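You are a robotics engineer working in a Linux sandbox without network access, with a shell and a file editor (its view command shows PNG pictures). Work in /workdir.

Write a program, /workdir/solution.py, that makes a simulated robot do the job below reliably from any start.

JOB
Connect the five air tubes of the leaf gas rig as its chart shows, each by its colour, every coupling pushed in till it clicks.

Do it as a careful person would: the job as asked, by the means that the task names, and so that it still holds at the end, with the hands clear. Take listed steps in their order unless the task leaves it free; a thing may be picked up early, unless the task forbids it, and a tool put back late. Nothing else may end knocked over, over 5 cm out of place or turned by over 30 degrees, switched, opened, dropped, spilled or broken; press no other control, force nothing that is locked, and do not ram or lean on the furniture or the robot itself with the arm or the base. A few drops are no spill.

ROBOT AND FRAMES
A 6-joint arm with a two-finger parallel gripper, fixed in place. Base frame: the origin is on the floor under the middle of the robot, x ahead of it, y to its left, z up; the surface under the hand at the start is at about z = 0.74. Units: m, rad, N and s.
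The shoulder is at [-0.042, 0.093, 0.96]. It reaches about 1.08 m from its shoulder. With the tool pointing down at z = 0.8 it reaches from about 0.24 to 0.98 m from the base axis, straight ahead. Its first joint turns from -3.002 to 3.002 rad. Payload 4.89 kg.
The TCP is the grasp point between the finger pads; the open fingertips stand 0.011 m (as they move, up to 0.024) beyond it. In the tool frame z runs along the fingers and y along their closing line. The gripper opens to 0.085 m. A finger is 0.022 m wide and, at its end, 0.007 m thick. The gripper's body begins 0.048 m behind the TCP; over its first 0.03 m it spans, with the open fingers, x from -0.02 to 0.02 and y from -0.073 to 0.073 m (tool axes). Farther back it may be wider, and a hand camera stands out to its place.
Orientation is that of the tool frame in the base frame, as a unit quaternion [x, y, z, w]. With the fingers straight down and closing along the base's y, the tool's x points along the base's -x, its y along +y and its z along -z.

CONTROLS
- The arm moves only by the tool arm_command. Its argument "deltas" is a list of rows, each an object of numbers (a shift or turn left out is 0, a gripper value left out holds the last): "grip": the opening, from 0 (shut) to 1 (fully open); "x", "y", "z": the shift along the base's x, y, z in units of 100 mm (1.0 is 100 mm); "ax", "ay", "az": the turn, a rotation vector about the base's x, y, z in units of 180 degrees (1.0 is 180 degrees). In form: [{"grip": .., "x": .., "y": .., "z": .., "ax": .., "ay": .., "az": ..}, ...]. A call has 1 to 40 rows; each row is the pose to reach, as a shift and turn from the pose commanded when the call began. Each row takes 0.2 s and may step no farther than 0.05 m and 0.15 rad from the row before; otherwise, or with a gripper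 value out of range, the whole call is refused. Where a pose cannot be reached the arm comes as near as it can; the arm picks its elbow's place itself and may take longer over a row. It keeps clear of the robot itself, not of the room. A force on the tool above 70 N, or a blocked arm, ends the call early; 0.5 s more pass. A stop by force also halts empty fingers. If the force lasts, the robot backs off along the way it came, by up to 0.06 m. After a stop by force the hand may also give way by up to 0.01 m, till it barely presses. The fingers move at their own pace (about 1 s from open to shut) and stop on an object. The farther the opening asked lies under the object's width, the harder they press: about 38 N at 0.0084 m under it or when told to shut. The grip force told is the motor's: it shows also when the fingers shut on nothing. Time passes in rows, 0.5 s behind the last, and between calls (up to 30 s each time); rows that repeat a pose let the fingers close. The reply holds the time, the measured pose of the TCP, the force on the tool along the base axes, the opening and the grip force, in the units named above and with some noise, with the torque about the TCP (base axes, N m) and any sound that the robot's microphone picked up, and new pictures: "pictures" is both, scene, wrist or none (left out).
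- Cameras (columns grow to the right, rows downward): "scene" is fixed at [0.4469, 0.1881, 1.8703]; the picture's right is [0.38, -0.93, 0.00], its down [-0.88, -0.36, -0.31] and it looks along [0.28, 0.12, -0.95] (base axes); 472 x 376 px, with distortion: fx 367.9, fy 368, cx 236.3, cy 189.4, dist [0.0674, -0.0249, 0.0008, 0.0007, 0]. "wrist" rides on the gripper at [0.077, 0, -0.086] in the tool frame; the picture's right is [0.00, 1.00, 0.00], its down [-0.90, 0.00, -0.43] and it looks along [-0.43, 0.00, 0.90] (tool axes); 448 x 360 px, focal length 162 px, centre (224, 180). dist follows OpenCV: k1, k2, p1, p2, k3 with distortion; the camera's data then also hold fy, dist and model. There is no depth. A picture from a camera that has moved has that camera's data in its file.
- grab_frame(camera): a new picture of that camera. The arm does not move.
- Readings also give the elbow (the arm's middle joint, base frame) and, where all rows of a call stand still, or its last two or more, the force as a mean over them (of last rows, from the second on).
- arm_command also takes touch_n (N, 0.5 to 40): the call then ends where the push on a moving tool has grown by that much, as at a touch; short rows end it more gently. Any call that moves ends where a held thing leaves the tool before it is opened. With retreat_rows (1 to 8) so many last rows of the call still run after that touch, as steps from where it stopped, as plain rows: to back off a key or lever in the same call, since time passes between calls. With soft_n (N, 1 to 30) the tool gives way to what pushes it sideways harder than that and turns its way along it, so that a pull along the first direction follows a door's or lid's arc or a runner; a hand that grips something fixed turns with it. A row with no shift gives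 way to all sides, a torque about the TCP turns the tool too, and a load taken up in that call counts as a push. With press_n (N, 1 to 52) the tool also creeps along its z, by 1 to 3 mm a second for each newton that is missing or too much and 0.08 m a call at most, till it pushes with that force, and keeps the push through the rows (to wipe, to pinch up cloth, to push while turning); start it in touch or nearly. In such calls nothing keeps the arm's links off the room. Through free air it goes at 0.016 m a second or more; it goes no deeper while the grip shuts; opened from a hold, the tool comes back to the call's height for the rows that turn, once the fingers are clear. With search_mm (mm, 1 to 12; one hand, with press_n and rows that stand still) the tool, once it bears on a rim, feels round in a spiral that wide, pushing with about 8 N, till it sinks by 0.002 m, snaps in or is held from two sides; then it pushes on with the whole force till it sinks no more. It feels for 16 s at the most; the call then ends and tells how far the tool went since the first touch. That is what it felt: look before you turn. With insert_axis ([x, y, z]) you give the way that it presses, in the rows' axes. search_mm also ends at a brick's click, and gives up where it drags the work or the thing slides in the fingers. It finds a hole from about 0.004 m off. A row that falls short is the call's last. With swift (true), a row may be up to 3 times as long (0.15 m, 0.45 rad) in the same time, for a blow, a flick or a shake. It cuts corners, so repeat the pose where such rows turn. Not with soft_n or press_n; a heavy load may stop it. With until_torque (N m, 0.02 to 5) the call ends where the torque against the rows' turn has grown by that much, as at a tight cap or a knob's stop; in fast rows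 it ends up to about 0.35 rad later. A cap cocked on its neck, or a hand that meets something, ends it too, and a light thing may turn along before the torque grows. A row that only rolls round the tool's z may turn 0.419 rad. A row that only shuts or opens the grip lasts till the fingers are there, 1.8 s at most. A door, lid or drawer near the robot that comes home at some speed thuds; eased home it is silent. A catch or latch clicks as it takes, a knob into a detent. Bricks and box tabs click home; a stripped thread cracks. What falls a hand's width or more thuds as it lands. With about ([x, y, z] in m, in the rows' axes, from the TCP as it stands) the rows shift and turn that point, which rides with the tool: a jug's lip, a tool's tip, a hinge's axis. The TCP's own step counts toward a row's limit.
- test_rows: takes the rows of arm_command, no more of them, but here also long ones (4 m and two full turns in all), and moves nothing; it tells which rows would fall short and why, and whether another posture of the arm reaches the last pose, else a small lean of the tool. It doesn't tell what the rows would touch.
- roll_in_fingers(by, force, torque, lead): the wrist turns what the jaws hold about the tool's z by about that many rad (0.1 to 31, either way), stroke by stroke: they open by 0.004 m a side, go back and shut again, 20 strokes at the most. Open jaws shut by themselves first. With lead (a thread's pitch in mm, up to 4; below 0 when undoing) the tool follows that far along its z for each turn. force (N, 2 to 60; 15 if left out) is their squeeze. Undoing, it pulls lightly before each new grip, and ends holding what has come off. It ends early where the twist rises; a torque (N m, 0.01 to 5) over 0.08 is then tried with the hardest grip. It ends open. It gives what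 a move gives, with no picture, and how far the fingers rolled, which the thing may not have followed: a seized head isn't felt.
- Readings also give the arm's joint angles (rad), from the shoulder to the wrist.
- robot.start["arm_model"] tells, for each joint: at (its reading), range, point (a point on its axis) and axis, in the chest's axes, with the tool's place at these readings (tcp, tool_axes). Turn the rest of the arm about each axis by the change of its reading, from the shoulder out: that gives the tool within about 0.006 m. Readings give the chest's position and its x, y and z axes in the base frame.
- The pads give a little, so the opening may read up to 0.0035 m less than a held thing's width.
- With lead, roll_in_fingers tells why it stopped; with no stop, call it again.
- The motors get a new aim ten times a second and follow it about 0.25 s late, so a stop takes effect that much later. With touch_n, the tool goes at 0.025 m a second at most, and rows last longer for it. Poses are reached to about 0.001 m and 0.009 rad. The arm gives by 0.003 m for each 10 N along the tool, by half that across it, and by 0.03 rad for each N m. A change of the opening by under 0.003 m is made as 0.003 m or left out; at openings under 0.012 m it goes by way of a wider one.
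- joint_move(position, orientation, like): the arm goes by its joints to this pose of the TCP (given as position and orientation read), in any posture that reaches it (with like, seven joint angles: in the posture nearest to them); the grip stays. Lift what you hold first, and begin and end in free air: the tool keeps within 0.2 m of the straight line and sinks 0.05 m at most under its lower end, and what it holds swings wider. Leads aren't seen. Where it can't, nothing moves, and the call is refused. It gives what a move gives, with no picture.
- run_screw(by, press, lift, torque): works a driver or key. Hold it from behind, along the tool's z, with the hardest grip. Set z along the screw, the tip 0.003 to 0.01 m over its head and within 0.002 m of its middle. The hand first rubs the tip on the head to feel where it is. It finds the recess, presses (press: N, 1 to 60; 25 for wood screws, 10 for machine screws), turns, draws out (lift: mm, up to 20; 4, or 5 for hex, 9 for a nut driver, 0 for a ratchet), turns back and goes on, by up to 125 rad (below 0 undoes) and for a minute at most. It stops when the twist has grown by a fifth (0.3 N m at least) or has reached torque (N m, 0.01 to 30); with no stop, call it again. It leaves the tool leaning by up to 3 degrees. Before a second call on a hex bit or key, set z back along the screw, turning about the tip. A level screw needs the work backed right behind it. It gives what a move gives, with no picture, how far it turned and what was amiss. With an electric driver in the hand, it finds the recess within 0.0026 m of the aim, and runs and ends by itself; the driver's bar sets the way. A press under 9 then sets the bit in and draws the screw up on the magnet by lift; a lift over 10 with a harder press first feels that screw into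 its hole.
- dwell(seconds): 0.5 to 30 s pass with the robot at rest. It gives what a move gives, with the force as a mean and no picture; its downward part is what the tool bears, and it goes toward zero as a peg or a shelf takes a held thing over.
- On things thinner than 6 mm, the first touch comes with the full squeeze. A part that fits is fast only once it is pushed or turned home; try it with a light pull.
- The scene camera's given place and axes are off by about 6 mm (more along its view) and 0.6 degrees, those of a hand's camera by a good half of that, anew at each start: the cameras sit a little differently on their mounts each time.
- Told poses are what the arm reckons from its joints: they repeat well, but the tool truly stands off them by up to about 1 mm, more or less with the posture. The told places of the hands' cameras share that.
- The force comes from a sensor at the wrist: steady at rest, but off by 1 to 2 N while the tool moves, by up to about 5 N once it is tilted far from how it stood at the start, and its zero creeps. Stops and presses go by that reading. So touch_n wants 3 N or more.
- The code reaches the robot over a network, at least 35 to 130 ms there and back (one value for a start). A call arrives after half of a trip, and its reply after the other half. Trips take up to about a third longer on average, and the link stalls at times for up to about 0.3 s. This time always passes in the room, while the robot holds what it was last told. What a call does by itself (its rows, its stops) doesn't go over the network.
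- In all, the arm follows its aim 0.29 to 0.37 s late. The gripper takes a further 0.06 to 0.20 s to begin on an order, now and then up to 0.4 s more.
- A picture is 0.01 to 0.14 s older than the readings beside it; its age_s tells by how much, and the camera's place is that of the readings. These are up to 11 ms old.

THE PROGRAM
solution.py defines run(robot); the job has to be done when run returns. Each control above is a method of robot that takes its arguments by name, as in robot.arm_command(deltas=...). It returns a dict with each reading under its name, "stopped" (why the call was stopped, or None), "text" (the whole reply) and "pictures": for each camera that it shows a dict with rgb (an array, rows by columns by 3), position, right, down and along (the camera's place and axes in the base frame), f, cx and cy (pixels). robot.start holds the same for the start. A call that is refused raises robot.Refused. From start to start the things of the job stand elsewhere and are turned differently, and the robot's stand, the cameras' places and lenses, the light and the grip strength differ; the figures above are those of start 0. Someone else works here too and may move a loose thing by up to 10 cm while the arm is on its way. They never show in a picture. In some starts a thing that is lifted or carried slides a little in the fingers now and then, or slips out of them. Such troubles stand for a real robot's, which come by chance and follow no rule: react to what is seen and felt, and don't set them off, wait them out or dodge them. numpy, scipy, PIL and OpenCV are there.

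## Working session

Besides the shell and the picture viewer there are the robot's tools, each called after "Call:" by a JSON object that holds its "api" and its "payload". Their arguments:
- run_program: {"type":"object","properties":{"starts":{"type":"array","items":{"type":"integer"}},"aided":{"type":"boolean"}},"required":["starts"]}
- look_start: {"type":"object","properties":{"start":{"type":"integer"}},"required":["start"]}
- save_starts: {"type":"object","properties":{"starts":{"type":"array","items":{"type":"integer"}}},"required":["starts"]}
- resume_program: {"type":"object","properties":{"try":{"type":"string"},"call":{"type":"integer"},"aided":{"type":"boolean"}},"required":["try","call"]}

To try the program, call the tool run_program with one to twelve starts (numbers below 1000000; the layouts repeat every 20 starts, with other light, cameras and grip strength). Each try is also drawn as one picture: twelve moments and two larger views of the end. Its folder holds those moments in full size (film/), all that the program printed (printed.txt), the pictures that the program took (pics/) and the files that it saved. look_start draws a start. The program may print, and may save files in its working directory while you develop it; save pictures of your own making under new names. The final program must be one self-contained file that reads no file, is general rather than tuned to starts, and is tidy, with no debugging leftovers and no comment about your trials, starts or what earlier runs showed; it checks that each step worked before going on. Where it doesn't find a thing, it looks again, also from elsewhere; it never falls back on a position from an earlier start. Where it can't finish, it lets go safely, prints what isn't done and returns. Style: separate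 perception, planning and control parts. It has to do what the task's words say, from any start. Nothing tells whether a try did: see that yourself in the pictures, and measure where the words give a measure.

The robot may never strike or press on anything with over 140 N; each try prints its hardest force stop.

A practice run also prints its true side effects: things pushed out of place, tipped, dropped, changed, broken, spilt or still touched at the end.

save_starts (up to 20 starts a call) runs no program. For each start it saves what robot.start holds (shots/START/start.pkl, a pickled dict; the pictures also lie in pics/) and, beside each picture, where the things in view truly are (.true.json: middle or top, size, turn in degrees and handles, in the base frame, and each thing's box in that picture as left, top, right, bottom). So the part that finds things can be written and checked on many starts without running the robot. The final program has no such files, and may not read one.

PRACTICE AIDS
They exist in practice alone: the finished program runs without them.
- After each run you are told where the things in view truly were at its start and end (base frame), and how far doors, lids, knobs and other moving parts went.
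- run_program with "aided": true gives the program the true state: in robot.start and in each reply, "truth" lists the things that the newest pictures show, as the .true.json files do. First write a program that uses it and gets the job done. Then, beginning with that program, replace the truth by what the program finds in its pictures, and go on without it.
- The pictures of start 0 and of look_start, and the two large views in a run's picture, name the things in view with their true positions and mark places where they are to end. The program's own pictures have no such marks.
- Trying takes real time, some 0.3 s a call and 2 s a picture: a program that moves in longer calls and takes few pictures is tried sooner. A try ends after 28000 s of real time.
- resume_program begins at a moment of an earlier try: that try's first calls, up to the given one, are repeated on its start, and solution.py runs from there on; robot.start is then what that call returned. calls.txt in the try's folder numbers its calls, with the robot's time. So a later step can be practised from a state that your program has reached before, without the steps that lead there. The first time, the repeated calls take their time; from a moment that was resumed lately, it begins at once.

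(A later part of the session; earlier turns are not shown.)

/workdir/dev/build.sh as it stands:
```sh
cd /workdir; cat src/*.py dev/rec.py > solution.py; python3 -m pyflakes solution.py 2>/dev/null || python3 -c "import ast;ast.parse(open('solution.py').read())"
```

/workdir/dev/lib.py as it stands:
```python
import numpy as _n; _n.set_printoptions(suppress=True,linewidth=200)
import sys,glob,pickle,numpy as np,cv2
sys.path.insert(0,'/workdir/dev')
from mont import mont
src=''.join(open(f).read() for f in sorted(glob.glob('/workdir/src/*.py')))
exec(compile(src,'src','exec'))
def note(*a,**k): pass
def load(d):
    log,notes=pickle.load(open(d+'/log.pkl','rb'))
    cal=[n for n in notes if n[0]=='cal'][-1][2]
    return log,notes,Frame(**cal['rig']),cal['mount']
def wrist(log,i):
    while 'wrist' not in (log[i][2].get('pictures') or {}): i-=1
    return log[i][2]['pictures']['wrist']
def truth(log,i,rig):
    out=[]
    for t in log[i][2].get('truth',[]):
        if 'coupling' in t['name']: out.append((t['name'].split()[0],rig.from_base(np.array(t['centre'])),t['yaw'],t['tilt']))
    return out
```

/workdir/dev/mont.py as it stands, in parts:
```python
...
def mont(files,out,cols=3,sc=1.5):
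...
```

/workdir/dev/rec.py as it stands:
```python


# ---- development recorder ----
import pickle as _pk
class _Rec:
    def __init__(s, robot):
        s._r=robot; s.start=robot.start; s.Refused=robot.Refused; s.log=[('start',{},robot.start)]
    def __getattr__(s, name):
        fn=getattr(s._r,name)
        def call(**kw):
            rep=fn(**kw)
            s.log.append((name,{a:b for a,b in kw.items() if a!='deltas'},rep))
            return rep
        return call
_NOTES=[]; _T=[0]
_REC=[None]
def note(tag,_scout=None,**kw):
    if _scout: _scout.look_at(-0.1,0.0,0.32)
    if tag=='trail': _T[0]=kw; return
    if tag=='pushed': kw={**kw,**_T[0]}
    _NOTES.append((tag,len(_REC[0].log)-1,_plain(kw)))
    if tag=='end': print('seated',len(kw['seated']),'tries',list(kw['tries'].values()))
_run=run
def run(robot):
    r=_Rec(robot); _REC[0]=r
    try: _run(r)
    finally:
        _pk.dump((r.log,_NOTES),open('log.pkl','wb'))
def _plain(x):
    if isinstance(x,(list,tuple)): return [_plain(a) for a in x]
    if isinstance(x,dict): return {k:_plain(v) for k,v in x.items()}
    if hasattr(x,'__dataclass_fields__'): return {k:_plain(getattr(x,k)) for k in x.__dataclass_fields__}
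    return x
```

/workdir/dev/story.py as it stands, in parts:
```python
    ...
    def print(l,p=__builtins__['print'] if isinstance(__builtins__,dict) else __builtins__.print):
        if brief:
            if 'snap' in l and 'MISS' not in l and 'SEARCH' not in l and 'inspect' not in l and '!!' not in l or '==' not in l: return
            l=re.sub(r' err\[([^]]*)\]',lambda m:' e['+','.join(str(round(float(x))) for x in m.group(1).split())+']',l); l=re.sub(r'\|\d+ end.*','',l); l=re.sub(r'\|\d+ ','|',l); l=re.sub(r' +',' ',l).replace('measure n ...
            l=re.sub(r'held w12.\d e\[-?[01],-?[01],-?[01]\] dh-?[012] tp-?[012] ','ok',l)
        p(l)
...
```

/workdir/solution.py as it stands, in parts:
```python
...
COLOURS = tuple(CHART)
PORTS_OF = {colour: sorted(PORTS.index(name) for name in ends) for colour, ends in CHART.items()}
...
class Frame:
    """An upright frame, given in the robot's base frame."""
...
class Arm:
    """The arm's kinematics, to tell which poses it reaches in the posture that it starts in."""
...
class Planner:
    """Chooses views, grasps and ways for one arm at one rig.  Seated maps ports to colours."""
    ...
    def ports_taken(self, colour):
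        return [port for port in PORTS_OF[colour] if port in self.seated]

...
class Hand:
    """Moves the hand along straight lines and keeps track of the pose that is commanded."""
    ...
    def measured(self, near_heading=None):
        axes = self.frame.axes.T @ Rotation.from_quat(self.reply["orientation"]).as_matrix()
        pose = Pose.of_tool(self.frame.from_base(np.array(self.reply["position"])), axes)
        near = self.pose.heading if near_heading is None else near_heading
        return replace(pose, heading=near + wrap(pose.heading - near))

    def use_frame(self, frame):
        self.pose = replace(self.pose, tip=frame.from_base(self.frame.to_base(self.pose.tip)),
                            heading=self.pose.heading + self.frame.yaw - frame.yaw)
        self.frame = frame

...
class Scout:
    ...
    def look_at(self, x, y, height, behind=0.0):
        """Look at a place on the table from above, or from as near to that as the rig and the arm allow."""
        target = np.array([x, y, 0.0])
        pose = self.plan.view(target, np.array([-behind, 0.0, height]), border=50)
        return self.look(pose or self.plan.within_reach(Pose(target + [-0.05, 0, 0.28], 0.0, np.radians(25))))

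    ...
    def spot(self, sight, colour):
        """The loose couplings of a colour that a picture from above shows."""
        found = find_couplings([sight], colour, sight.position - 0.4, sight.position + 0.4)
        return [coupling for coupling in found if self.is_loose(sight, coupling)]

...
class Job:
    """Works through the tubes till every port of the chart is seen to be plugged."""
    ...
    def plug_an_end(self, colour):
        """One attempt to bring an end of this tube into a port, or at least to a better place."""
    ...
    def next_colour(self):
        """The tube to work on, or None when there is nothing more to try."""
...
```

Call:
{"api": "run_program", "payload": {"starts": [4000,4101,4202,4303,4404,4505,4606,4707,4808,4909]}}

```text
start 4000: the program ran to its end; ended at 735 s after 286 calls; force stops 0; side effects: none; picture: runs/029_start4000/film.png
truly, at the start (base frame, m): red tube middle [0.909, 0.122, 0.745]; red coupling middle [0.915, 0.218, 0.746], turned -20.0 degrees; red coupling middle [0.976, 0.193, 0.747], turned -25.0 degrees; yellow tube middle [0.553, 0.558, 0.743]; yellow coupling middle [0.567, 0.643, 0.746], turned -13.0 degrees; green tube middle [0.932, 0.115, 0.744]; green coupling middle [1.016, 0.16, 0.746], turned -82.0 degrees; green coupling middle [1.028, 0.1, 0.746], turned -81.0 degrees; blue tube middle [0.398, 0.605, 0.743]; purple tube middle [0.681, 0.241, 0.743]; purple coupling middle [0.641, 0.327, 0.746], turned 9.0 degrees; purple coupling middle [0.694, 0.335, 0.746], turned 9.0 degrees
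truly, at the end (base frame, m): red tube middle [0.564, 0.387, 0.763]; red coupling middle [0.578, 0.492, 0.78], turned -45.0 degrees; red coupling middle [0.668, 0.403, 0.78], turned -45.0 degrees; yellow tube middle [0.587, 0.367, 0.761]; yellow coupling middle [0.608, 0.463, 0.779], turned -45.0 degrees; yellow coupling middle [0.698, 0.374, 0.78], turned -45.0 degrees; green tube middle [0.623, 0.329, 0.76]; green coupling middle [0.638, 0.433, 0.78], turned -45.0 degrees; green coupling middle [0.727, 0.344, 0.78], turned -45.0 degrees; blue tube middle [0.725, 0.222, 0.762]; blue coupling middle [0.757, 0.314, 0.78], turned -45.0 degrees; blue coupling middle [0.816, 0.255, 0.78], turned -45.0 degrees; purple tube middle [0.754, 0.194, 0.76]; purple coupling middle [0.787, 0.285, 0.78], turned -45.0 degrees; purple coupling middle [0.846, 0.225, 0.78], turned -45.0 degrees; tube chart middle [0.921, 0.555, 0.873], turned -45.0 degrees
truly, parts that move: glass office door turns from 0 (shut) to 100 (open) degrees: 92 at the start, 92 to 92 on the way, 92 at the end
All five tubes are connected.

start 4101: the program ran to its end; ended at 661 s after 260 calls; force stops 0; side effects: none; picture: runs/029_start4101/film.png
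truly, at the start (base frame, m): red tube middle [0.728, 0.199, 0.743]; red coupling middle [0.746, 0.292, 0.746], turned -27.0 degrees; red coupling middle [0.794, 0.268, 0.746], turned -27.0 degrees; yellow tube middle [0.447, 0.67, 0.743]; yellow coupling middle [0.465, 0.759, 0.746], turned -21.0 degrees; yellow coupling middle [0.515, 0.739, 0.746], turned -21.0 degrees; green tube middle [0.84, 0.175, 0.743]; green coupling middle [0.922, 0.223, 0.746], turned -76.0 degrees; green coupling middle [0.935, 0.171, 0.746], turned -76.0 degrees; blue tube middle [0.207, 0.623, 0.743]; blue coupling middle [0.264, 0.698, 0.746], turned -53.0 degrees; blue coupling middle [0.297, 0.655, 0.746], turned -53.0 degrees; purple tube middle [0.63, 0.368, 0.743]; purple coupling middle [0.548, 0.416, 0.746], turned 43.0 degrees; purple coupling middle [0.588, 0.453, 0.746], turned 43.0 degrees
truly, at the end (base frame, m): red tube middle [0.458, 0.495, 0.761]; red coupling middle [0.473, 0.599, 0.78], turned -45.0 degrees; red coupling middle [0.562, 0.51, 0.78], turned -45.0 degrees; yellow tube middle [0.483, 0.47, 0.762]; yellow coupling middle [0.503, 0.569, 0.78], turned -45.0 degrees; yellow coupling middle [0.592, 0.48, 0.78], turned -45.0 degrees; green tube middle [0.515, 0.435, 0.765]; green coupling middle [0.532, 0.539, 0.78], turned -45.0 degrees; green coupling middle [0.621, 0.45, 0.78], turned -46.0 degrees; blue tube middle [0.618, 0.33, 0.761]; blue coupling middle [0.651, 0.421, 0.78], turned -45.0 degrees; blue coupling middle [0.71, 0.361, 0.78], turned -45.0 degrees; purple tube middle [0.648, 0.3, 0.761]; purple coupling middle [0.681, 0.391, 0.78], turned -45.0 degrees; purple coupling middle [0.74, 0.331, 0.78], turned -45.0 degrees; tube chart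 middle [0.876, 0.619, 0.873], turned -51.0 degrees
All five tubes are connected.

start 4202: the program ran to its end; ended at 694 s after 267 calls; force stops 0; side effects: none; picture: runs/029_start4202/film.png
truly, at the start (base frame, m): red tube middle [0.834, 0.3, 0.744]; red coupling middle [0.927, 0.312, 0.746], turned -65.0 degrees; yellow tube middle [0.378, 0.601, 0.743]; yellow coupling middle [0.445, 0.668, 0.746], turned -62.0 degrees; yellow coupling middle [0.471, 0.62, 0.746], turned -62.0 degrees; green tube middle [0.947, 0.2, 0.743]; green coupling middle [1.003, 0.278, 0.746], turned -52.0 degrees; green coupling middle [1.036, 0.235, 0.746], turned -52.0 degrees; blue tube middle [0.416, 0.791, 0.743]; blue coupling middle [0.437, 0.883, 0.746], turned -29.0 degrees; blue coupling middle [0.485, 0.857, 0.746], turned -29.0 degrees; purple tube middle [0.756, 0.305, 0.744]; purple coupling middle [0.669, 0.341, 0.746], turned 51.0 degrees; purple coupling middle [0.702, 0.384, 0.746], turned 52.0 degrees
truly, at the end (base frame, m): red tube middle [0.493, 0.529, 0.764]; red coupling middle [0.508, 0.634, 0.78], turned -45.0 degrees; red coupling middle [0.597, 0.545, 0.78], turned -45.0 degrees; yellow tube middle [0.522, 0.5, 0.762]; yellow coupling middle [0.537, 0.604, 0.78], turned -45.0 degrees; yellow coupling middle [0.627, 0.515, 0.78], turned -45.0 degrees; green tube middle [0.551, 0.471, 0.761]; green coupling middle [0.568, 0.575, 0.78], turned -45.0 degrees; green coupling middle [0.656, 0.485, 0.78], turned -45.0 degrees; blue tube middle [0.655, 0.363, 0.762]; blue coupling middle [0.686, 0.455, 0.78], turned -45.0 degrees; blue coupling middle [0.746, 0.396, 0.78], turned -45.0 degrees; purple tube middle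 [0.684, 0.336, 0.76]; purple coupling middle [0.716, 0.426, 0.78], turned -45.0 degrees; purple coupling middle [0.775, 0.367, 0.78], turned -45.0 degrees; tube chart middle [0.776, 0.761, 0.873], turned -36.0 degrees
truly, parts that move: glass office door turns from 0 (shut) to 100 (open) degrees: 92 at the start, 92 to 92 on the way, 92 at the end
All five tubes are connected.

start 4303: the program ran to its end; ended at 1312 s after 491 calls; force stops 0; side effects: none; picture: runs/029_start4303/film.png
truly, at the start (base frame, m): red tube middle [0.975, 0.212, 0.743]; red coupling middle [0.96, 0.306, 0.746], turned -7.0 degrees; red coupling middle [1.013, 0.299, 0.746], turned -7.0 degrees; yellow tube middle [0.397, 0.573, 0.743]; yellow coupling middle [0.402, 0.667, 0.746], turned -20.0 degrees; yellow coupling middle [0.453, 0.649, 0.746], turned -20.0 degrees; green tube middle [1.002, 0.192, 0.745]; green coupling middle [1.056, 0.267, 0.747], turned -57.0 degrees; green coupling middle [1.095, 0.226, 0.746], turned -54.0 degrees; blue tube middle [0.362, 0.668, 0.743]; blue coupling middle [0.366, 0.763, 0.746], turned -18.0 degrees; blue coupling middle [0.417, 0.745, 0.746], turned -18.0 degrees; purple tube middle [0.709, 0.322, 0.743]; purple coupling middle [0.615, 0.333, 0.746], turned 67.0 degrees; purple coupling middle [0.636, 0.382, 0.746], turned 67.0 degrees
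truly, at the end (base frame, m): red tube middle [0.527, 0.493, 0.764]; red coupling middle [0.543, 0.598, 0.78], turned -45.0 degrees; red coupling middle [0.632, 0.509, 0.78], turned -46.0 degrees; yellow tube middle [0.548, 0.476, 0.762]; yellow coupling middle [0.572, 0.569, 0.779], turned -48.0 degrees; yellow coupling middle [0.661, 0.48, 0.78], turned -49.0 degrees; green tube middle [0.51, 0.491, 0.753]; green coupling middle [0.603, 0.539, 0.78], turned -44.0 degrees; green coupling middle [0.542, 0.534, 0.747], turned -23.0 degrees; blue tube middle [0.689, 0.328, 0.763]; blue coupling middle [0.722, 0.42, 0.78], turned -45.0 degrees; blue coupling middle [0.781, 0.361, 0.78], turned -45.0 degrees; purple tube middle [0.72, 0.299, 0.761]; purple coupling middle [0.751, 0.391, 0.78], turned -45.0 degrees; purple coupling middle [0.811, 0.331, 0.78], turned -45.0 degrees; tube chart middle [0.897, 0.661, 0.873], turned -39.0 degrees
Not connected: green to LEAF CELL IN

start 4404: the program ran to its end; ended at 654 s after 251 calls; force stops 0; side effects: none; picture: runs/029_start4404/film.png
truly, at the start (base frame, m): red tube middle [0.804, 0.127, 0.743]; red coupling middle [0.823, 0.22, 0.746], turned -27.0 degrees; red coupling middle [0.87, 0.194, 0.746], turned -30.0 degrees; yellow tube middle [0.539, 0.619, 0.743]; green tube middle [0.83, 0.025, 0.743]; green coupling middle [0.889, 0.09, 0.746], turned -60.0 degrees; green coupling middle [0.917, 0.066, 0.746], turned -53.0 degrees; blue tube middle [0.402, 0.792, 0.743]; blue coupling middle [0.487, 0.835, 0.746], turned -79.0 degrees; blue coupling middle [0.497, 0.782, 0.746], turned -79.0 degrees; purple tube middle [0.72, 0.322, 0.743]; purple coupling middle [0.67,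 0.403, 0.746], turned 15.0 degrees; purple coupling middle [0.722, 0.417, 0.746], turned 15.0 degrees
truly, at the end (base frame, m): red tube middle [0.564, 0.459, 0.761]; red coupling middle [0.579, 0.563, 0.78], turned -45.0 degrees; red coupling middle [0.668, 0.474, 0.78], turned -45.0 degrees; yellow tube middle [0.591, 0.431, 0.762]; yellow coupling middle [0.608, 0.533, 0.78], turned -45.0 degrees; yellow coupling middle [0.698, 0.445, 0.78], turned -45.0 degrees; green tube middle [0.621, 0.4, 0.764]; green coupling middle [0.638, 0.504, 0.78], turned -45.0 degrees; green coupling middle [0.727, 0.415, 0.78], turned -45.0 degrees; blue tube middle [0.724, 0.295, 0.761]; blue coupling middle [0.757, 0.385, 0.78], turned -45.0 degrees; blue coupling middle [0.816, 0.326, 0.78], turned -45.0 degrees; purple tube middle [0.754, 0.265, 0.761]; purple coupling middle [0.786, 0.355, 0.781], turned -46.0 degrees; purple coupling middle [0.846, 0.296, 0.78], turned -45.0 degrees; tube chart middle [0.885, 0.642, 0.873], turned -50.0 degrees
All five tubes are connected.

start 4505: the program ran to its end; ended at 635 s after 254 calls; force stops 0; side effects: none; picture: runs/029_start4505/film.png
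truly, at the start (base frame, m): red tube middle [0.77, 0.017, 0.745]; red coupling middle [0.796, 0.108, 0.747], turned -32.0 degrees; red coupling middle [0.843, 0.079, 0.747], turned -33.0 degrees; yellow tube middle [0.366, 0.529, 0.743]; yellow coupling middle [0.451, 0.569, 0.746], turned -81.0 degrees; yellow coupling middle [0.46, 0.516, 0.746], turned -81.0 degrees; green tube middle [0.816, 0.068, 0.743]; green coupling middle [0.904, 0.105, 0.746], turned -84.0 degrees; green coupling middle [0.91, 0.052, 0.746], turned -84.0 degrees; blue tube middle [0.358, 0.682, 0.743]; blue coupling middle [0.396, 0.768, 0.746], turned -40.0 degrees; blue coupling middle [0.438, 0.734, 0.746], turned -40.0 degrees; purple tube middle [0.597, 0.147, 0.743]; purple coupling middle [0.521, 0.203, 0.746], turned 37.0 degrees; purple coupling middle [0.564, 0.235, 0.746], turned 37.0 degrees
truly, at the end (base frame, m): red tube middle [0.496, 0.392, 0.77]; red coupling middle [0.508, 0.493, 0.78], turned 133.0 degrees; red coupling middle [0.597, 0.404, 0.78], turned 135.0 degrees; yellow tube middle [0.522, 0.358, 0.763]; yellow coupling middle [0.538, 0.463, 0.78], turned -45.0 degrees; yellow coupling middle [0.627, 0.374, 0.78], turned -45.0 degrees; green tube middle [0.552, 0.328, 0.761]; green coupling middle [0.567, 0.433, 0.78], turned -45.0 degrees; green coupling middle [0.657, 0.344, 0.78], turned -45.0 degrees; blue tube middle [0.654, 0.223, 0.763]; blue coupling middle [0.686, 0.314, 0.78], turned -45.0 degrees; blue coupling middle [0.746, 0.255, 0.78], turned -45.0 degrees; purple tube middle [0.685, 0.193, 0.761]; purple coupling middle [0.716, 0.285, 0.78], turned -45.0 degrees; purple coupling middle [0.775, 0.225, 0.78], turned -45.0 degrees; tube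 chart middle [0.801, 0.606, 0.873], turned -43.0 degrees
truly, parts that move: glass office door turns from 0 (shut) to 100 (open) degrees: 92 at the start, 92 to 92 on the way, 92 at the end
All five tubes are connected.

start 4606: the program ran to its end; ended at 677 s after 265 calls; force stops 0; side effects: none; picture: runs/029_start4606/film.png
truly, at the start (base frame, m): red tube middle [0.767, 0.057, 0.743]; red coupling middle [0.758, 0.151, 0.746], turned -11.0 degrees; red coupling middle [0.811, 0.141, 0.746], turned -11.0 degrees; yellow tube middle [0.43, 0.466, 0.743]; yellow coupling middle [0.444, 0.56, 0.746], turned -25.0 degrees; yellow coupling middle [0.493, 0.537, 0.746], turned -25.0 degrees; green tube middle [1.033, 0.001, 0.743]; green coupling middle [1.039, 0.096, 0.746], turned -20.0 degrees; green coupling middle [1.089, 0.078, 0.746], turned -20.0 degrees; blue tube middle [0.346, 0.544, 0.743]; blue coupling middle [0.357, 0.638, 0.746], turned -23.0 degrees; blue coupling middle [0.407, 0.618, 0.746], turned -23.0 degrees; purple tube middle [0.633, 0.161, 0.743]; purple coupling middle [0.542, 0.184, 0.746], turned 59.0 degrees; purple coupling middle [0.569, 0.231, 0.746], turned 59.0 degrees
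truly, at the end (base frame, m): red tube middle [0.529, 0.353, 0.761]; red coupling middle [0.544, 0.457, 0.78], turned -45.0 degrees; red coupling middle [0.633, 0.368, 0.78], turned -45.0 degrees; yellow tube middle [0.557, 0.324, 0.762]; yellow coupling middle [0.573, 0.427, 0.78], turned -45.0 degrees; yellow coupling middle [0.662, 0.339, 0.78], turned -45.0 degrees; green tube middle [0.586, 0.294, 0.764]; green coupling middle [0.602, 0.397, 0.78], turned -45.0 degrees; green coupling middle [0.692, 0.309, 0.78], turned -46.0 degrees; blue tube middle [0.689, 0.188, 0.761]; blue coupling middle [0.721, 0.279, 0.78], turned -45.0 degrees; blue coupling middle [0.781, 0.219, 0.78], turned -45.0 degrees; purple tube middle [0.719, 0.159, 0.761]; purple coupling middle [0.751, 0.249, 0.78], turned -45.0 degrees; purple coupling middle [0.811, 0.19, 0.78], turned -45.0 degrees; tube chart middle [0.946, 0.428, 0.873], turned -45.0 degrees
truly, parts that move: glass office door turns from 0 (shut) to 100 (open) degrees: 92 at the start, 92 to 92 on the way, 92 at the end
All five tubes are connected.

start 4707: the program ran to its end; ended at 834 s after 306 calls; force stops 0; side effects: none; picture: runs/029_start4707/film.png
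truly, at the start (base frame, m): red tube middle [0.86, 0.264, 0.743]; red coupling middle [0.874, 0.358, 0.746], turned -26.0 degrees; red coupling middle [0.923, 0.334, 0.746], turned -26.0 degrees; yellow tube middle [0.365, 0.662, 0.743]; yellow coupling middle [0.408, 0.746, 0.746], turned -43.0 degrees; yellow coupling middle [0.447, 0.709, 0.746], turned -43.0 degrees; green tube middle [0.724, 0.099, 0.743]; green coupling middle [0.762, 0.186, 0.746], turned -40.0 degrees; green coupling middle [0.804, 0.151, 0.746], turned -40.0 degrees; blue tube middle [0.27, 0.714, 0.743]; blue coupling middle [0.31, 0.8, 0.746], turned -41.0 degrees; blue coupling middle [0.35, 0.765, 0.746], turned -41.0 degrees; purple tube middle [0.728, 0.192, 0.743]; purple coupling middle [0.71, 0.262, 0.746], turned 25.0 degrees; purple coupling middle [0.759, 0.284, 0.746], turned 25.0 degrees
truly, at the end (base frame, m): red tube middle [0.457, 0.494, 0.762]; red coupling middle [0.473, 0.598, 0.78], turned -45.0 degrees; red coupling middle [0.562, 0.51, 0.78], turned -45.0 degrees; yellow tube middle [0.487, 0.465, 0.76]; yellow coupling middle [0.502, 0.569, 0.779], turned -45.0 degrees; yellow coupling middle [0.591, 0.479, 0.78], turned -45.0 degrees; green tube middle [0.517, 0.438, 0.766]; green coupling middle [0.532, 0.539, 0.78], turned -45.0 degrees; green coupling middle [0.621, 0.45, 0.78], turned -45.0 degrees; blue tube middle [0.62, 0.328, 0.761]; blue coupling middle [0.651, 0.42, 0.78], turned -45.0 degrees; blue coupling middle [0.71, 0.361, 0.78], turned -45.0 degrees; purple tube middle [0.636, 0.327, 0.761]; purple coupling middle [0.68, 0.39, 0.78], turned -45.0 degrees; purple coupling middle [0.74, 0.331, 0.78], turned -45.0 degrees; tube chart middle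 [0.828, 0.673, 0.873], turned -50.0 degrees
truly, parts that move: glass office door turns from 0 (shut) to 100 (open) degrees: 92 at the start, 92 to 92 on the way, 92 at the end
All five tubes are connected.

start 4808: the program ran to its end; ended at 672 s after 266 calls; force stops 0; side effects: none; picture: runs/029_start4808/film.png
truly, at the start (base frame, m): red tube middle [0.837, 0.234, 0.743]; red coupling middle [0.922, 0.276, 0.746], turned -80.0 degrees; red coupling middle [0.931, 0.223, 0.746], turned -80.0 degrees; yellow tube middle [0.339, 0.455, 0.743]; yellow coupling middle [0.423, 0.498, 0.746], turned -79.0 degrees; yellow coupling middle [0.433, 0.445, 0.746], turned -79.0 degrees; green tube middle [0.865, 0.096, 0.743]; green coupling middle [0.94, 0.155, 0.746], turned -68.0 degrees; green coupling middle [0.96, 0.105, 0.746], turned -68.0 degrees; blue tube middle [0.316, 0.566, 0.743]; blue coupling middle [0.302, 0.66, 0.746], turned -8.0 degrees; blue coupling middle [0.356, 0.653, 0.746], turned -8.0 degrees; purple tube middle [0.663, 0.312, 0.743]; purple coupling middle [0.578, 0.348, 0.746], turned 56.0 degrees; purple coupling middle [0.608, 0.392, 0.746], turned 56.0 degrees
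truly, at the end (base frame, m): red tube middle [0.458, 0.422, 0.765]; red coupling middle [0.473, 0.528, 0.78], turned -45.0 degrees; red coupling middle [0.562, 0.439, 0.78], turned -45.0 degrees; yellow tube middle [0.487, 0.394, 0.762]; yellow coupling middle [0.502, 0.498, 0.78], turned -45.0 degrees; yellow coupling middle [0.592, 0.409, 0.78], turned -45.0 degrees; green tube middle [0.517, 0.364, 0.76]; green coupling middle [0.532, 0.468, 0.78], turned -45.0 degrees; green coupling middle [0.621, 0.38, 0.78], turned -45.0 degrees; blue tube middle [0.618, 0.258, 0.762]; blue coupling middle [0.651, 0.35, 0.78], turned -45.0 degrees; blue coupling middle [0.71, 0.29, 0.78], turned -46.0 degrees; purple tube middle [0.644, 0.235, 0.761]; purple coupling middle [0.681, 0.32, 0.78], turned -45.0 degrees; purple coupling middle [0.74, 0.261, 0.78], turned -45.0 degrees; tube chart middle [0.813, 0.583, 0.873], turned -44.0 degrees
truly, parts that move: glass office door turns from 0 (shut) to 100 (open) degrees: 92 at the start, 92 to 92 on the way, 92 at the end
All five tubes are connected.

start 4909: the program ran to its end; ended at 709 s after 276 calls; force stops 0; side effects: none; picture: runs/029_start4909/film.png
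truly, at the start (base frame, m): red tube middle [0.772, 0.142, 0.743]; red coupling middle [0.841, 0.206, 0.746], turned -30.0 degrees; yellow tube middle [0.299, 0.654, 0.743]; yellow coupling middle [0.357, 0.733, 0.746], turned -65.0 degrees; yellow coupling middle [0.38, 0.685, 0.746], turned -65.0 degrees; green tube middle [0.778, 0.013, 0.743]; green coupling middle [0.808, 0.103, 0.746], turned -35.0 degrees; green coupling middle [0.852, 0.072, 0.746], turned -35.0 degrees; blue tube middle [0.193, 0.541, 0.743]; blue coupling middle [0.192, 0.636, 0.746], turned -16.0 degrees; blue coupling middle [0.244, 0.621, 0.746], turned -16.0 degrees; purple tube middle [0.58, 0.221, 0.743]; purple coupling middle [0.485, 0.215, 0.746], turned 77.0 degrees; purple coupling middle [0.497, 0.267, 0.746], turned 77.0 degrees
truly, at the end (base frame, m): red tube middle [0.387, 0.422, 0.765]; red coupling middle [0.402, 0.528, 0.78], turned -45.0 degrees; red coupling middle [0.491, 0.439, 0.779], turned -45.0 degrees; yellow tube middle [0.424, 0.388, 0.763]; yellow coupling middle [0.432, 0.498, 0.78], turned -45.0 degrees; yellow coupling middle [0.521, 0.409, 0.78], turned -46.0 degrees; green tube middle [0.446, 0.364, 0.761]; green coupling middle [0.462, 0.469, 0.78], turned -45.0 degrees; green coupling middle [0.551, 0.379, 0.78], turned -45.0 degrees; blue tube middle [0.592, 0.259, 0.772]; blue coupling middle [0.58, 0.349, 0.78], turned -43.0 degrees; blue coupling middle [0.639, 0.291, 0.78], turned -46.0 degrees; purple tube middle [0.579, 0.229, 0.76]; purple coupling middle [0.61, 0.32, 0.78], turned -45.0 degrees; purple coupling middle [0.669, 0.261, 0.78], turned -45.0 degrees; tube chart middle [0.799, 0.556, 0.873], turned -42.0 degrees
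truly, parts that move: glass office door turns from 0 (shut) to 100 (open) degrees: 92 at the start, 92 to 92 on the way, 92 at the end
All five tubes are connected.
```

View /workdir/runs/029_start4303/film.png

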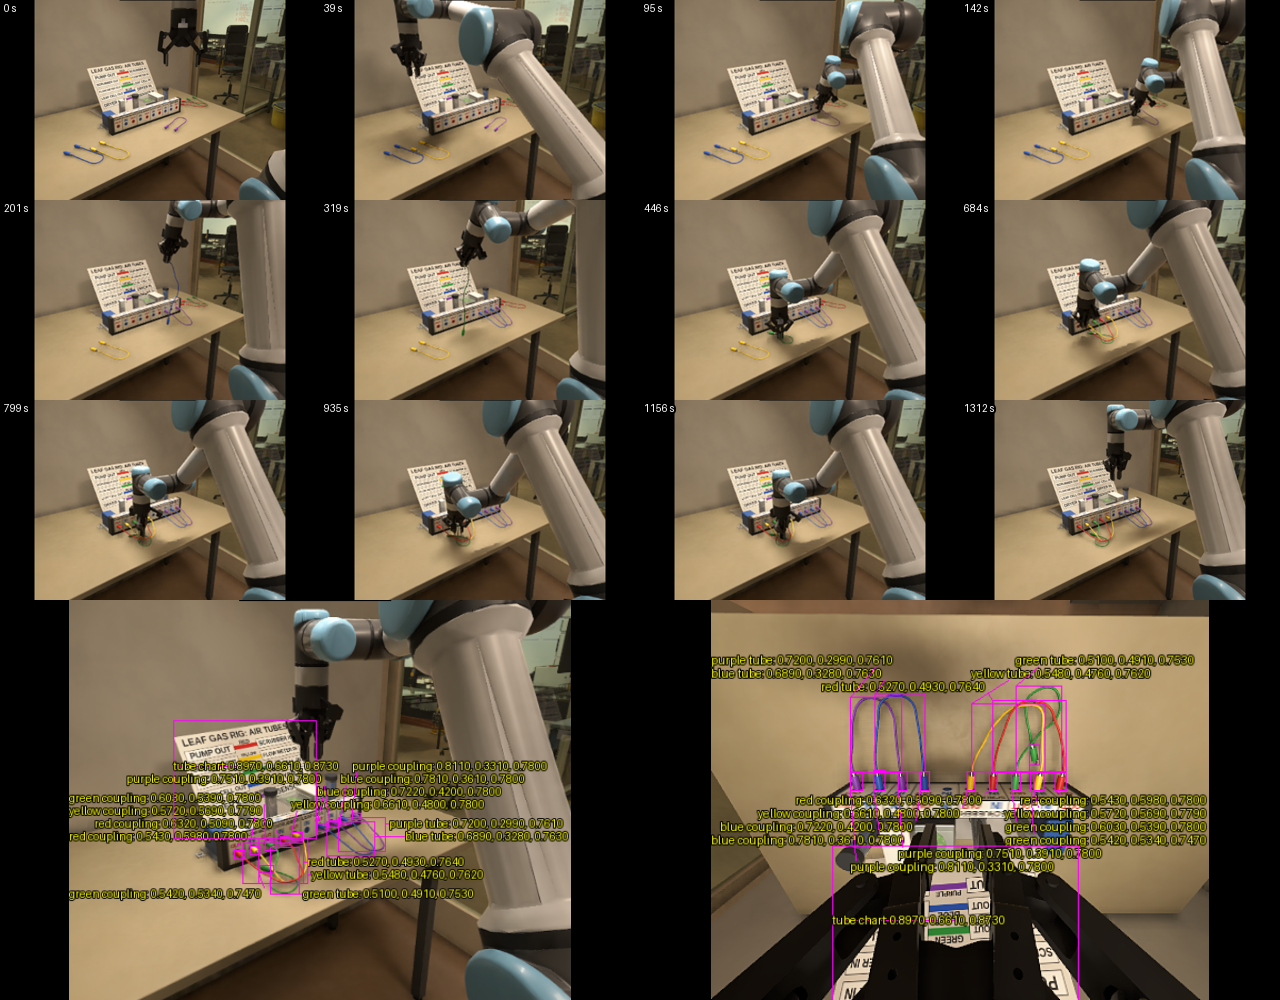

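```bash
cd /workdir && ls runs/029_start4303/pics | grep png | tr '\n' ' ' | sed 's/_wrist.png//g'; sed -n '1,3p' runs/029_start4303/calls.txt; cat runs/029_start4303/pics/010_wrist.json | head -c 600; cat dev/seq.py dev/mont.py
```

```text
000_scene.png 000 001_scene.png 001 002 003 005 006 008 009 011 012 014 015 017 018 020 021 054 056 057 059 082 084 085 086 113 114 115 117 138 140 141 142 167 168 169 181 182 184 185 196 197 209 210 222 223 230 231 232 233 257 258 259 260 281 282 283 284 308 309 310 311 332 333 345 346 358 359 360 361 362 374 375 376 378 379 391 392 393 395 396 408 409 410 411 412 424 425 426 427 428 440 441 442 444 445 451 452 454 455 456 457 468 469 470 471 473 484 485 486 487 488 500 501 502 503 504 515 516 518 519 520 521 522 523 541 542 543 545 546 547 548 549 1 4.9 s arm_command
2 7.2 s arm_command
3 10.0 s arm_command
from lib import *
d=glob.glob('runs/'+sys.argv[1])[0]; log,notes,rig,mount=load(d); a=[]
for i in map(int,sys.argv[2:]):
    im=wrist(log,i)['rgb'][...,::-1].copy(); cv2.putText(im,str(i),(4,14),0,0.5,(255,255,255),1); a.append(im)
mont(a,'v/a.png',3,1.1)
import sys,cv2,numpy as np
def mont(files,out,cols=3,sc=1.5):
    ims=[]
    for f in files:
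        im=cv2.imread(f) if isinstance(f,str) else f
        im=cv2.resize(im,None,fx=sc,fy=sc,interpolation=cv2.INTER_CUBIC)
        if isinstance(f,str): cv2.putText(im,f.split('/')[-1][:-4],(4,14),0,0.5,(255,255,255),1)
        ims.append(im)
    H=max(i.shape[0] for i in ims);W=max(i.shape[1] for i in ims)
    ims=[cv2.copyMakeBorder(i,0,H-i.shape[0],0,W-i.shape[1],0) for i in ims]
    while len(ims)%cols: ims.append(np.zeros_like(ims[0]))
    cv2.imwrite(out,np.vstack([np.hstack(ims[i:i+cols]) for i in range(0,len(ims),cols)]))
if __name__=='__main__':
    mont(sys.argv[4:],sys.argv[1],int(sys.argv[2]),float(sys.argv[3]))cat: runs/029_start4303/pics/010_wrist.json: No such file or directory
```

```bash
cd /workdir && P=runs/029_start4303/pics; python3 - <<'EOF'
import sys; sys.path.insert(0,'dev')
from mont import mont
import cv2
a=[]
for n in (138,167,169,181,184,196,209,222,230,257,281,308):
    im=cv2.imread(f'runs/029_start4303/pics/{n:03d}_wrist.png')[:230,60:390].copy(); cv2.putText(im,str(n),(4,14),0,0.5,(255,255,255),1); a.append(im)
mont(a,'v/a.png',3,1.4)
EOF
```

```text
(no output)
```

View /workdir/v/a.png

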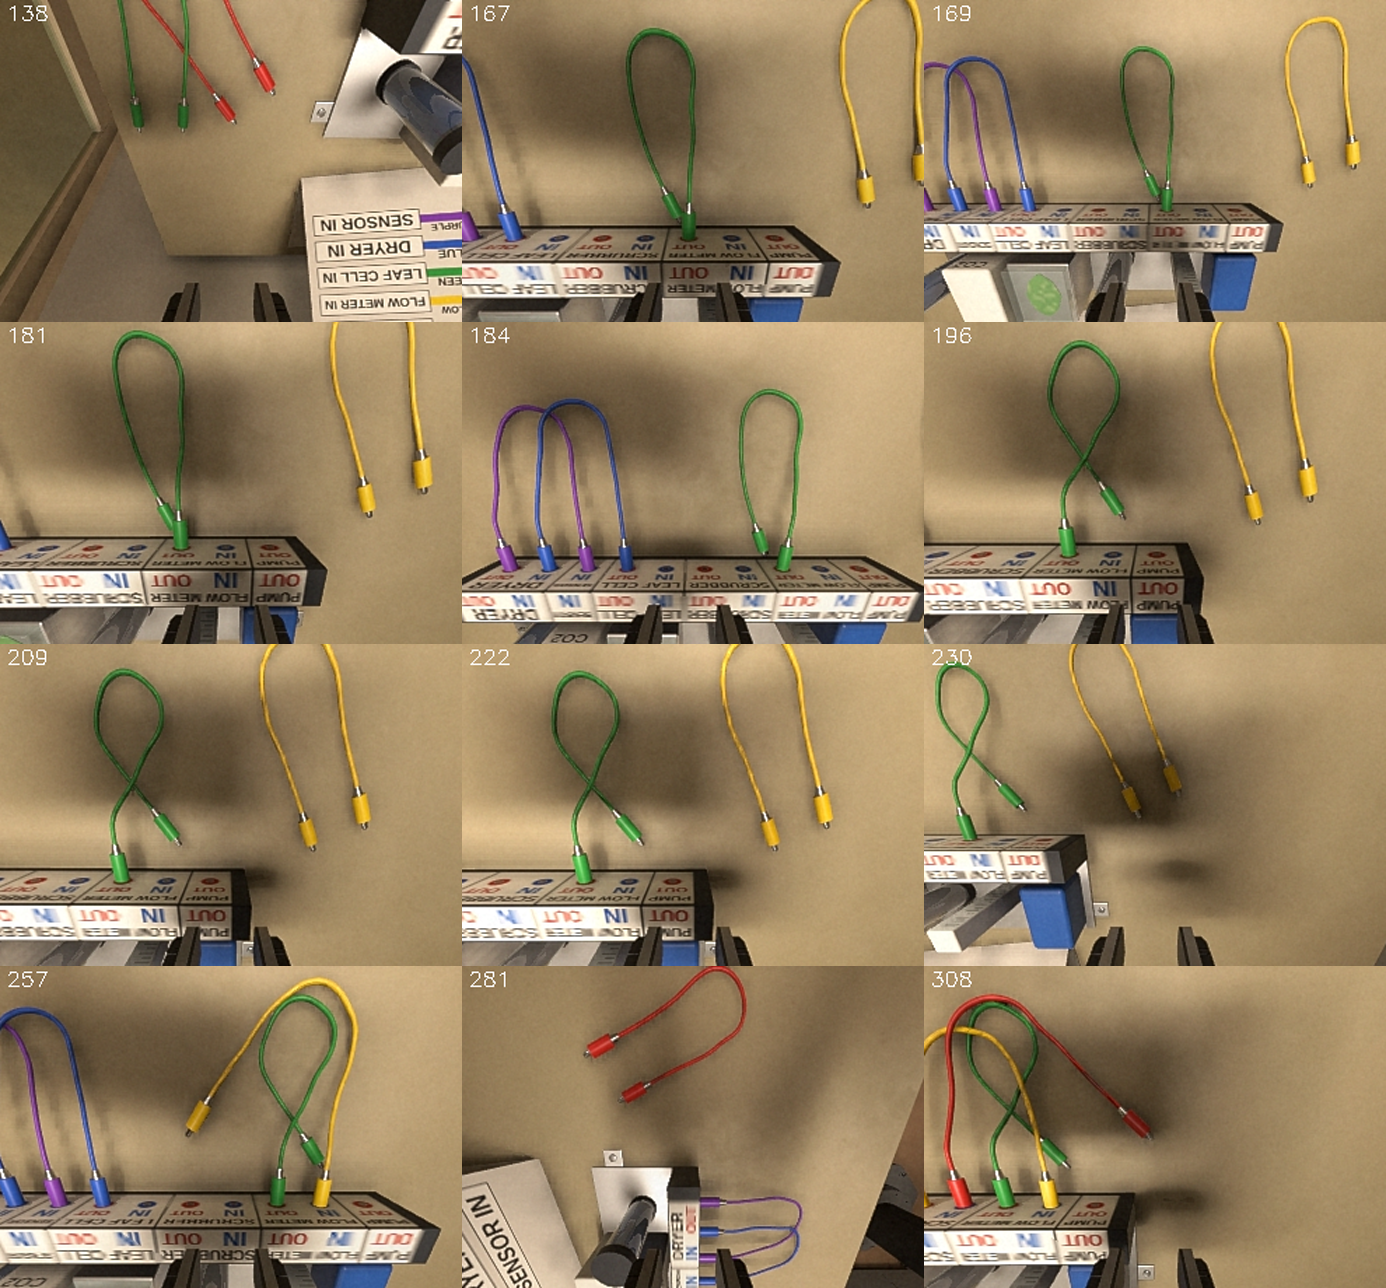

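```bash
cd /workdir && sh dev/build.sh 2>/dev/null; tail -3 solution.py
```

```text
    if isinstance(x,dict): return {k:_plain(v) for k,v in x.items()}
    if hasattr(x,'__dataclass_fields__'): return {k:_plain(getattr(x,k)) for k in x.__dataclass_fields__}
    return x
```

Call:
{"api": "run_program", "payload": {"starts": [4303], "aided": true}}

```text
start 4303: the program ran to its end; ended at 696 s after 271 calls; force stops 0; side effects: none; picture: runs/030_start4303/film.png
truly, at the start (base frame, m): red tube middle [0.975, 0.212, 0.743]; red coupling middle [0.96, 0.306, 0.746], turned -7.0 degrees; red coupling middle [1.013, 0.299, 0.746], turned -7.0 degrees; yellow tube middle [0.397, 0.573, 0.743]; yellow coupling middle [0.402, 0.667, 0.746], turned -20.0 degrees; yellow coupling middle [0.453, 0.649, 0.746], turned -20.0 degrees; green tube middle [1.002, 0.192, 0.745]; green coupling middle [1.056, 0.267, 0.747], turned -57.0 degrees; green coupling middle [1.095, 0.226, 0.746], turned -54.0 degrees; blue tube middle [0.362, 0.668, 0.743]; blue coupling middle [0.366, 0.763, 0.746], turned -18.0 degrees; blue coupling middle [0.417, 0.745, 0.746], turned -18.0 degrees; purple tube middle [0.709, 0.322, 0.743]; purple coupling middle [0.615, 0.333, 0.746], turned 67.0 degrees; purple coupling middle [0.636, 0.382, 0.746], turned 67.0 degrees
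truly, at the end (base frame, m): red tube middle [0.528, 0.494, 0.764]; red coupling middle [0.544, 0.599, 0.78], turned -45.0 degrees; red coupling middle [0.633, 0.51, 0.78], turned -45.0 degrees; yellow tube middle [0.558, 0.464, 0.762]; yellow coupling middle [0.573, 0.569, 0.78], turned -45.0 degrees; yellow coupling middle [0.662, 0.48, 0.78], turned -45.0 degrees; green tube middle [0.587, 0.435, 0.761]; green coupling middle [0.603, 0.539, 0.781], turned -45.0 degrees; green coupling middle [0.692, 0.45, 0.78], turned -45.0 degrees; blue tube middle [0.689, 0.328, 0.763]; blue coupling middle [0.722, 0.42, 0.78], turned -45.0 degrees; blue coupling middle [0.781, 0.361, 0.78], turned -45.0 degrees; purple tube middle [0.72, 0.3, 0.761]; purple coupling middle [0.751, 0.391, 0.78], turned -45.0 degrees; purple coupling middle [0.811, 0.331, 0.78], turned -45.0 degrees; tube chart middle [0.897, 0.661, 0.873], turned -39.0 degrees
seated 10 tries [2, 2, 3, 2, 2]
All five tubes are connected.
```

```bash
cd /workdir && for n in 167 181 196 209 222 230 332; do python3 -c "
import json;j=json.load(open('runs/029_start4303/pics/${n}_wrist.json'));print($n,{k:v for k,v in j.items() if k in('t','time','call','position')}, list(j) if $n==167 else '')"; done; sed -n '135,215p' runs/029_start4303/calls.txt | awk '{printf "%s:%s ",$1,$2}'; python3 dev/story.py 030_start4303 130 200 | cut -c1-700
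```

```text
167 {'position': [0.5532, 0.4911, 0.9888]} ['position', 'right', 'down', 'along', 'f', 'cx', 'cy', 'age_s']
181 {'position': [0.5313, 0.5301, 0.9885]} 
196 {'position': [0.5018, 0.5499, 0.9886]} 
209 {'position': [0.4831, 0.5625, 0.9879]} 
222 {'position': [0.4829, 0.5626, 0.9886]} 
230 {'position': [0.4253, 0.6596, 1.0479]} 
332 {'position': [0.5512, 0.5443, 0.9884]} 
135:354.0 136:357.3 137:358.8 138:360.9 139:362.0 140:363.5 141:365.9 142:366.9 143:368.6 144:369.9 145:371.6 146:375.1 147:377.6 148:380.7 149:383.2 150:386.9 151:388.4 152:390.5 153:391.6 154:392.9 155:399.6 156:401.2 157:402.5 158:404.2 159:408.0 160:410.3 161:414.2 162:415.7 163:417.8 164:418.9 165:420.4 166:423.2 167:424.7 168:426.4 169:427.7 170:429.4 171:433.3 172:436.2 173:440.2 174:441.7 175:443.8 176:444.9 177:446.2 178:449.0 179:449.9 180:451.6 181:452.9 182:454.6 183:458.5 184:461.4 185:465.4 186:466.9 187:468.7 188:469.6 189:471.3 190:475.2 191:478.6 192:482.6 193:486.5 194:491.4 195:493.0 196:495.1 197:496.1 198:497.6 199:499.1 200:506.6 201:508.5 202:511.6 203:513.3 204:515.0 205:517.4 206:519.1 207:520.8 208:522.5 209:524.2 210:525.9 211:527.6 212:528.5 213:529.7 214:531.4 215:534.8  |131 snap -8.4:2 -7.3:4 -6.2:8 -5:10 -4.4:14 -3.7:18 -0.3:9 g[-0.8  1.4]
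[134] == green |137 SEARCH2 n1 |138 drag pinch [-0.081  0.06   0.   ] h18 c0.8 -> [-0.141  0.025  0.   ] h-11 |143 take short0.0 w3.1 True
[147] == green |151 measure n3 [-0.075  0.008  0.007] h-27 p1 err[-0.6  1.2 -1.5] dh0 tp0 |151 grasp tilt16 o0.03 cost0.0 port5 asideNone c0.0 |156 take short0.0 w12.9 True |166 snap -8.6:4 -7.5:7 -6.7:8 -5.8:12 -5.1:15 -0.9:9 g[-0.6  1.6]
[169] == yellow |173 measure n3 [-0.042  0.289  0.007] h25 p-0 err[-0.6  0.9 -0.4] dh0 tp0 |173 grasp tilt16 o0.03 cost0.0 port4 aside0.12 c0.0 |178 take short0.0 w12.9 True |190 snap -8.6:4 -7.6:6 -7:9 -5.5:12 -4.9:15 -0.5:11 g[-0.5  1.5]
[193] == yellow |197 measure n3 [-0.088  0.187  0.006] h54 p1 err[-0.6 -0.1 -2.1] dh0 tp0 |197 grasp tilt16 o0.03 cost0.0 port1 asideNone c0.0
```

```bash
cd /workdir && cat > dev/mkres.py <<'EOF'
# python3 dev/mkres.py CALRUN "seated ports" [ntries]: the job goes on from a resumed moment, with the recorder
from lib import *
import base64,zlib
d=glob.glob('runs/'+sys.argv[1])[0]; log,notes,rig,mount=load(d)
cal=[n for n in notes if n[0]=='cal'][-1][2]
st={k:v for k,v in log[0][2].items() if k not in('pictures','truth','text')}
st['pictures']={'wrist':{**log[0][2]['pictures']['wrist'],'rgb':np.zeros(log[0][2]['pictures']['wrist']['rgb'].shape,np.uint8)[:,:,:1]}}
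blob=base64.b64encode(zlib.compress(pickle.dumps((cal,st)))).decode()
n=int(sys.argv[3]) if len(sys.argv)>3 else 0
open('solution.py','w').write(src+f'''
import pickle,base64,zlib
cal,st=pickle.loads(zlib.decompress(base64.b64decode("{blob}")))
def run(robot):
    rig=Frame(**cal['rig']); arm=Arm(st); hand=Hand(robot,arm); hand.use_frame(rig); hand.pose=hand.measured(0.0)
    note("cal", rig=rig, mount=cal['mount'], table=cal['table'])
    seated={{p:c for c in COLOURS for p in PORTS_OF[c] if p in {[int(x) for x in sys.argv[2].split()]}}}
    job=Job(hand,Planner(arm,rig,st['pictures']['wrist'],seated),(rig,cal['mount'],cal['table']))
    if not {n}: return job.run()
    colour=job.next_colour()
    job.scout.loose[colour]=job.scout.spot(job.scout.look_at(-0.1,0.05,0.33),colour)
    for i in range({n}):
        job.plug_an_end(colour)
        if len(job.plan.ports_taken(colour))==2: break
    print(i+1,'tries',seated)
'''+open('dev/rec.py').read())
EOF
python3 dev/mkres.py 030_start4303 "2 6 7 8 9" 6; python3 dev/story.py 030_start4303 105 133 | cut -c1-500; cat dev/story.py
```

```text
 |105 snap -9:2 -7.5:5 -6.3:7 -5.2:11 -4.8:15 -0.4:9 g[-0.5  1.4]
[108] == green |112 measure n3 [ 0.115 -0.408  0.007] h-11 p-5 err[-0.2  0.9 -0.8] dh1 tp2 |112 grasp tilt32 o0.03 cost1.0 port2 aside-0.0 c0.0 |117 take short0.0 w12.9 True |131 snap -8.4:2 -7.3:4 -6.2:8 -5:10 -4.4:14 -3.7:18 -0.3:9 g[-0.8  1.4]
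from lib import *
import re
def C(d): return None if d is None else Coupling(**d)
def fc(d): return 'None' if d is None else f"{np.round(d['centre'],3)} h{np.degrees(wrap(d['heading'])):.0f} p{np.degrees(d['pitch']):.0f}"
def near_truth(log,i,rig,c):
    T=[t for t in truth(log,i,rig) if t[0]==c['colour']]
    if not T: return ''
    t=min(T,key=lambda t:np.linalg.norm(t[1]-c['centre']))
    return f" err{np.round((c['centre']-t[1])*1000,1)} dh{np.degrees(wrap(c['heading']+rig.yaw-np.radians(t[2]+90))):.0f} tp{90-t[3]:.0f}"
def story(d,lo=0,hi=10**6,brief=False):
    log,notes,rig,mount=load(d); ev=[]
    for tag,i,k in notes:
        s=None
        if tag=='try': s='== '+k['colour']
        elif tag=='survey': s='survey '+str({c:len(v) for c,v in k['loose'].items()})
        elif tag=='measure': s=f"measure n{k['n']} "+(fc(k['coupling'])+near_truth(log,i,rig,k['coupling']) if k['coupling'] else 'NONE '+fc(k['rough']))
        elif tag=='grasp': g=k['grasp']; s='grasp '+('None' if g is None else f"tilt{np.degrees(g['pose']['tilt']):.0f} o{g['opening']} cost{g['cost']:.1f}")+f" port{k['port']} aside{k['aside']} c{k['cost']:.1f}"
        elif tag=='take': s=f"take short{k['short']*1000:.1f} w{k['width']*1000:.1f} {k['held']}"
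        elif tag=='drag': g=k['grasp']; s=f"drag {'pinch' if g['coupling'] is None else 'coupling'} {g['pose']['tip'].round(3)} h{np.degrees(g['pose']['heading']):.0f} c{g['cost']:.1f} -> "+('None' if k['end'] is None else f"{k['end']['tip'].round(3)} h{np.degrees(k['end']['heading']):.0f}")
        elif tag=='pushed': s=('snap ' if k['ok'] else 'MISS '+k.get('outcome','')+' ')+' '.join('%g:%d'%t if isinstance(t,tuple) else '%g:%d'%tuple(t) for t in k['trail'])+' g'+str((k['give'][1:]*1000).round(1) if 'give' in k else '')
        elif tag=='search': s=None if k['k']==0 else f"SEARCH{k['k']} n{k['n']}"
        elif tag=='port': s=f"p{k['port']}:"+('None' if k['gap'] is None else '%.1f'%(k['gap']*1000))
        elif tag=='cover': s='c%.2f'%k['cover']
        elif tag=='put_down': s='put_down '+str(k['end']['tip'].round(3))
        elif tag=='held':
            r=log[i][2]; g=k['grasp']; G=Grasp(Pose(**g['pose']),0,0,C(g['coupling']))
            p=Pose.of_tool(rig.from_base(np.array(r['position'])),rig.axes.T@Rotation.from_quat(r['orientation']).as_matrix()); c=G.coupling_at(p)
            s=f"held w{r['grip_width']*1000:.1f}"+near_truth(log,i,rig,c.__dict__)+''.join(f' {a}={np.round(b,4)}' for a,b in k.items() if a!='grasp')
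        elif tag not in('fit','cal'): s=tag+' '+str(k)[:200]
        if s: ev.append((i,s))
    for i,(n,kw,r) in enumerate(log):
        if r.get('stopped') and not ({'touch_n','search_mm'}&set(kw)): ev.append((i-.1,'!! stopped: '+r['stopped'][:120]))
        if 'out of reach' in r.get('text',''): ev.append((i-.1,'!! reach'))
        if r.get('heard') and r['heard']!='snap': ev.append((i-.1,'!! heard '+r['heard']))
    line=''
    def print(l,p=__builtins__['print'] if isinstance(__builtins__,dict) else __builtins__.print):
        if brief:
            if 'snap' in l and 'MISS' not in l and 'SEARCH' not in l and 'inspect' not in l and '!!' not in l or '==' not in l: return
            l=re.sub(r' err\[([^]]*)\]',lambda m:' e['+','.join(str(round(float(x))) for x in m.group(1).split())+']',l); l=re.sub(r'\|\d+ end.*','',l); l=re.sub(r'\|\d+ ','|',l); l=re.sub(r' +',' ',l).replace('measure n3','m').replace('take short0.0 ','take ').replace('grasp tilt','g').replace(' o0.03 ',' ').replace('asideNone c0.0','')
            l=re.sub(r'held w12.\d e\[-?[01],-?[01],-?[01]\] dh-?[012] tp-?[012] ','ok',l)
        p(l)
    for i,s in sorted(ev,key=lambda e:e[0]):
        if lo<=i<=hi:
            if s.startswith('=='): print(line); line=f'[{i}] {s}'
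            else: line+=f' |{round(i)} {s}'
    print(line)
if __name__=='__main__':
    if sys.argv[1]=='-b':
        for a in sys.argv[2:]:
            for d in sorted(glob.glob('runs/'+a)): print('#',d); story(d,brief=True)
    else: story(glob.glob('runs/'+sys.argv[1])[0],*map(int,sys.argv[2:]))
```

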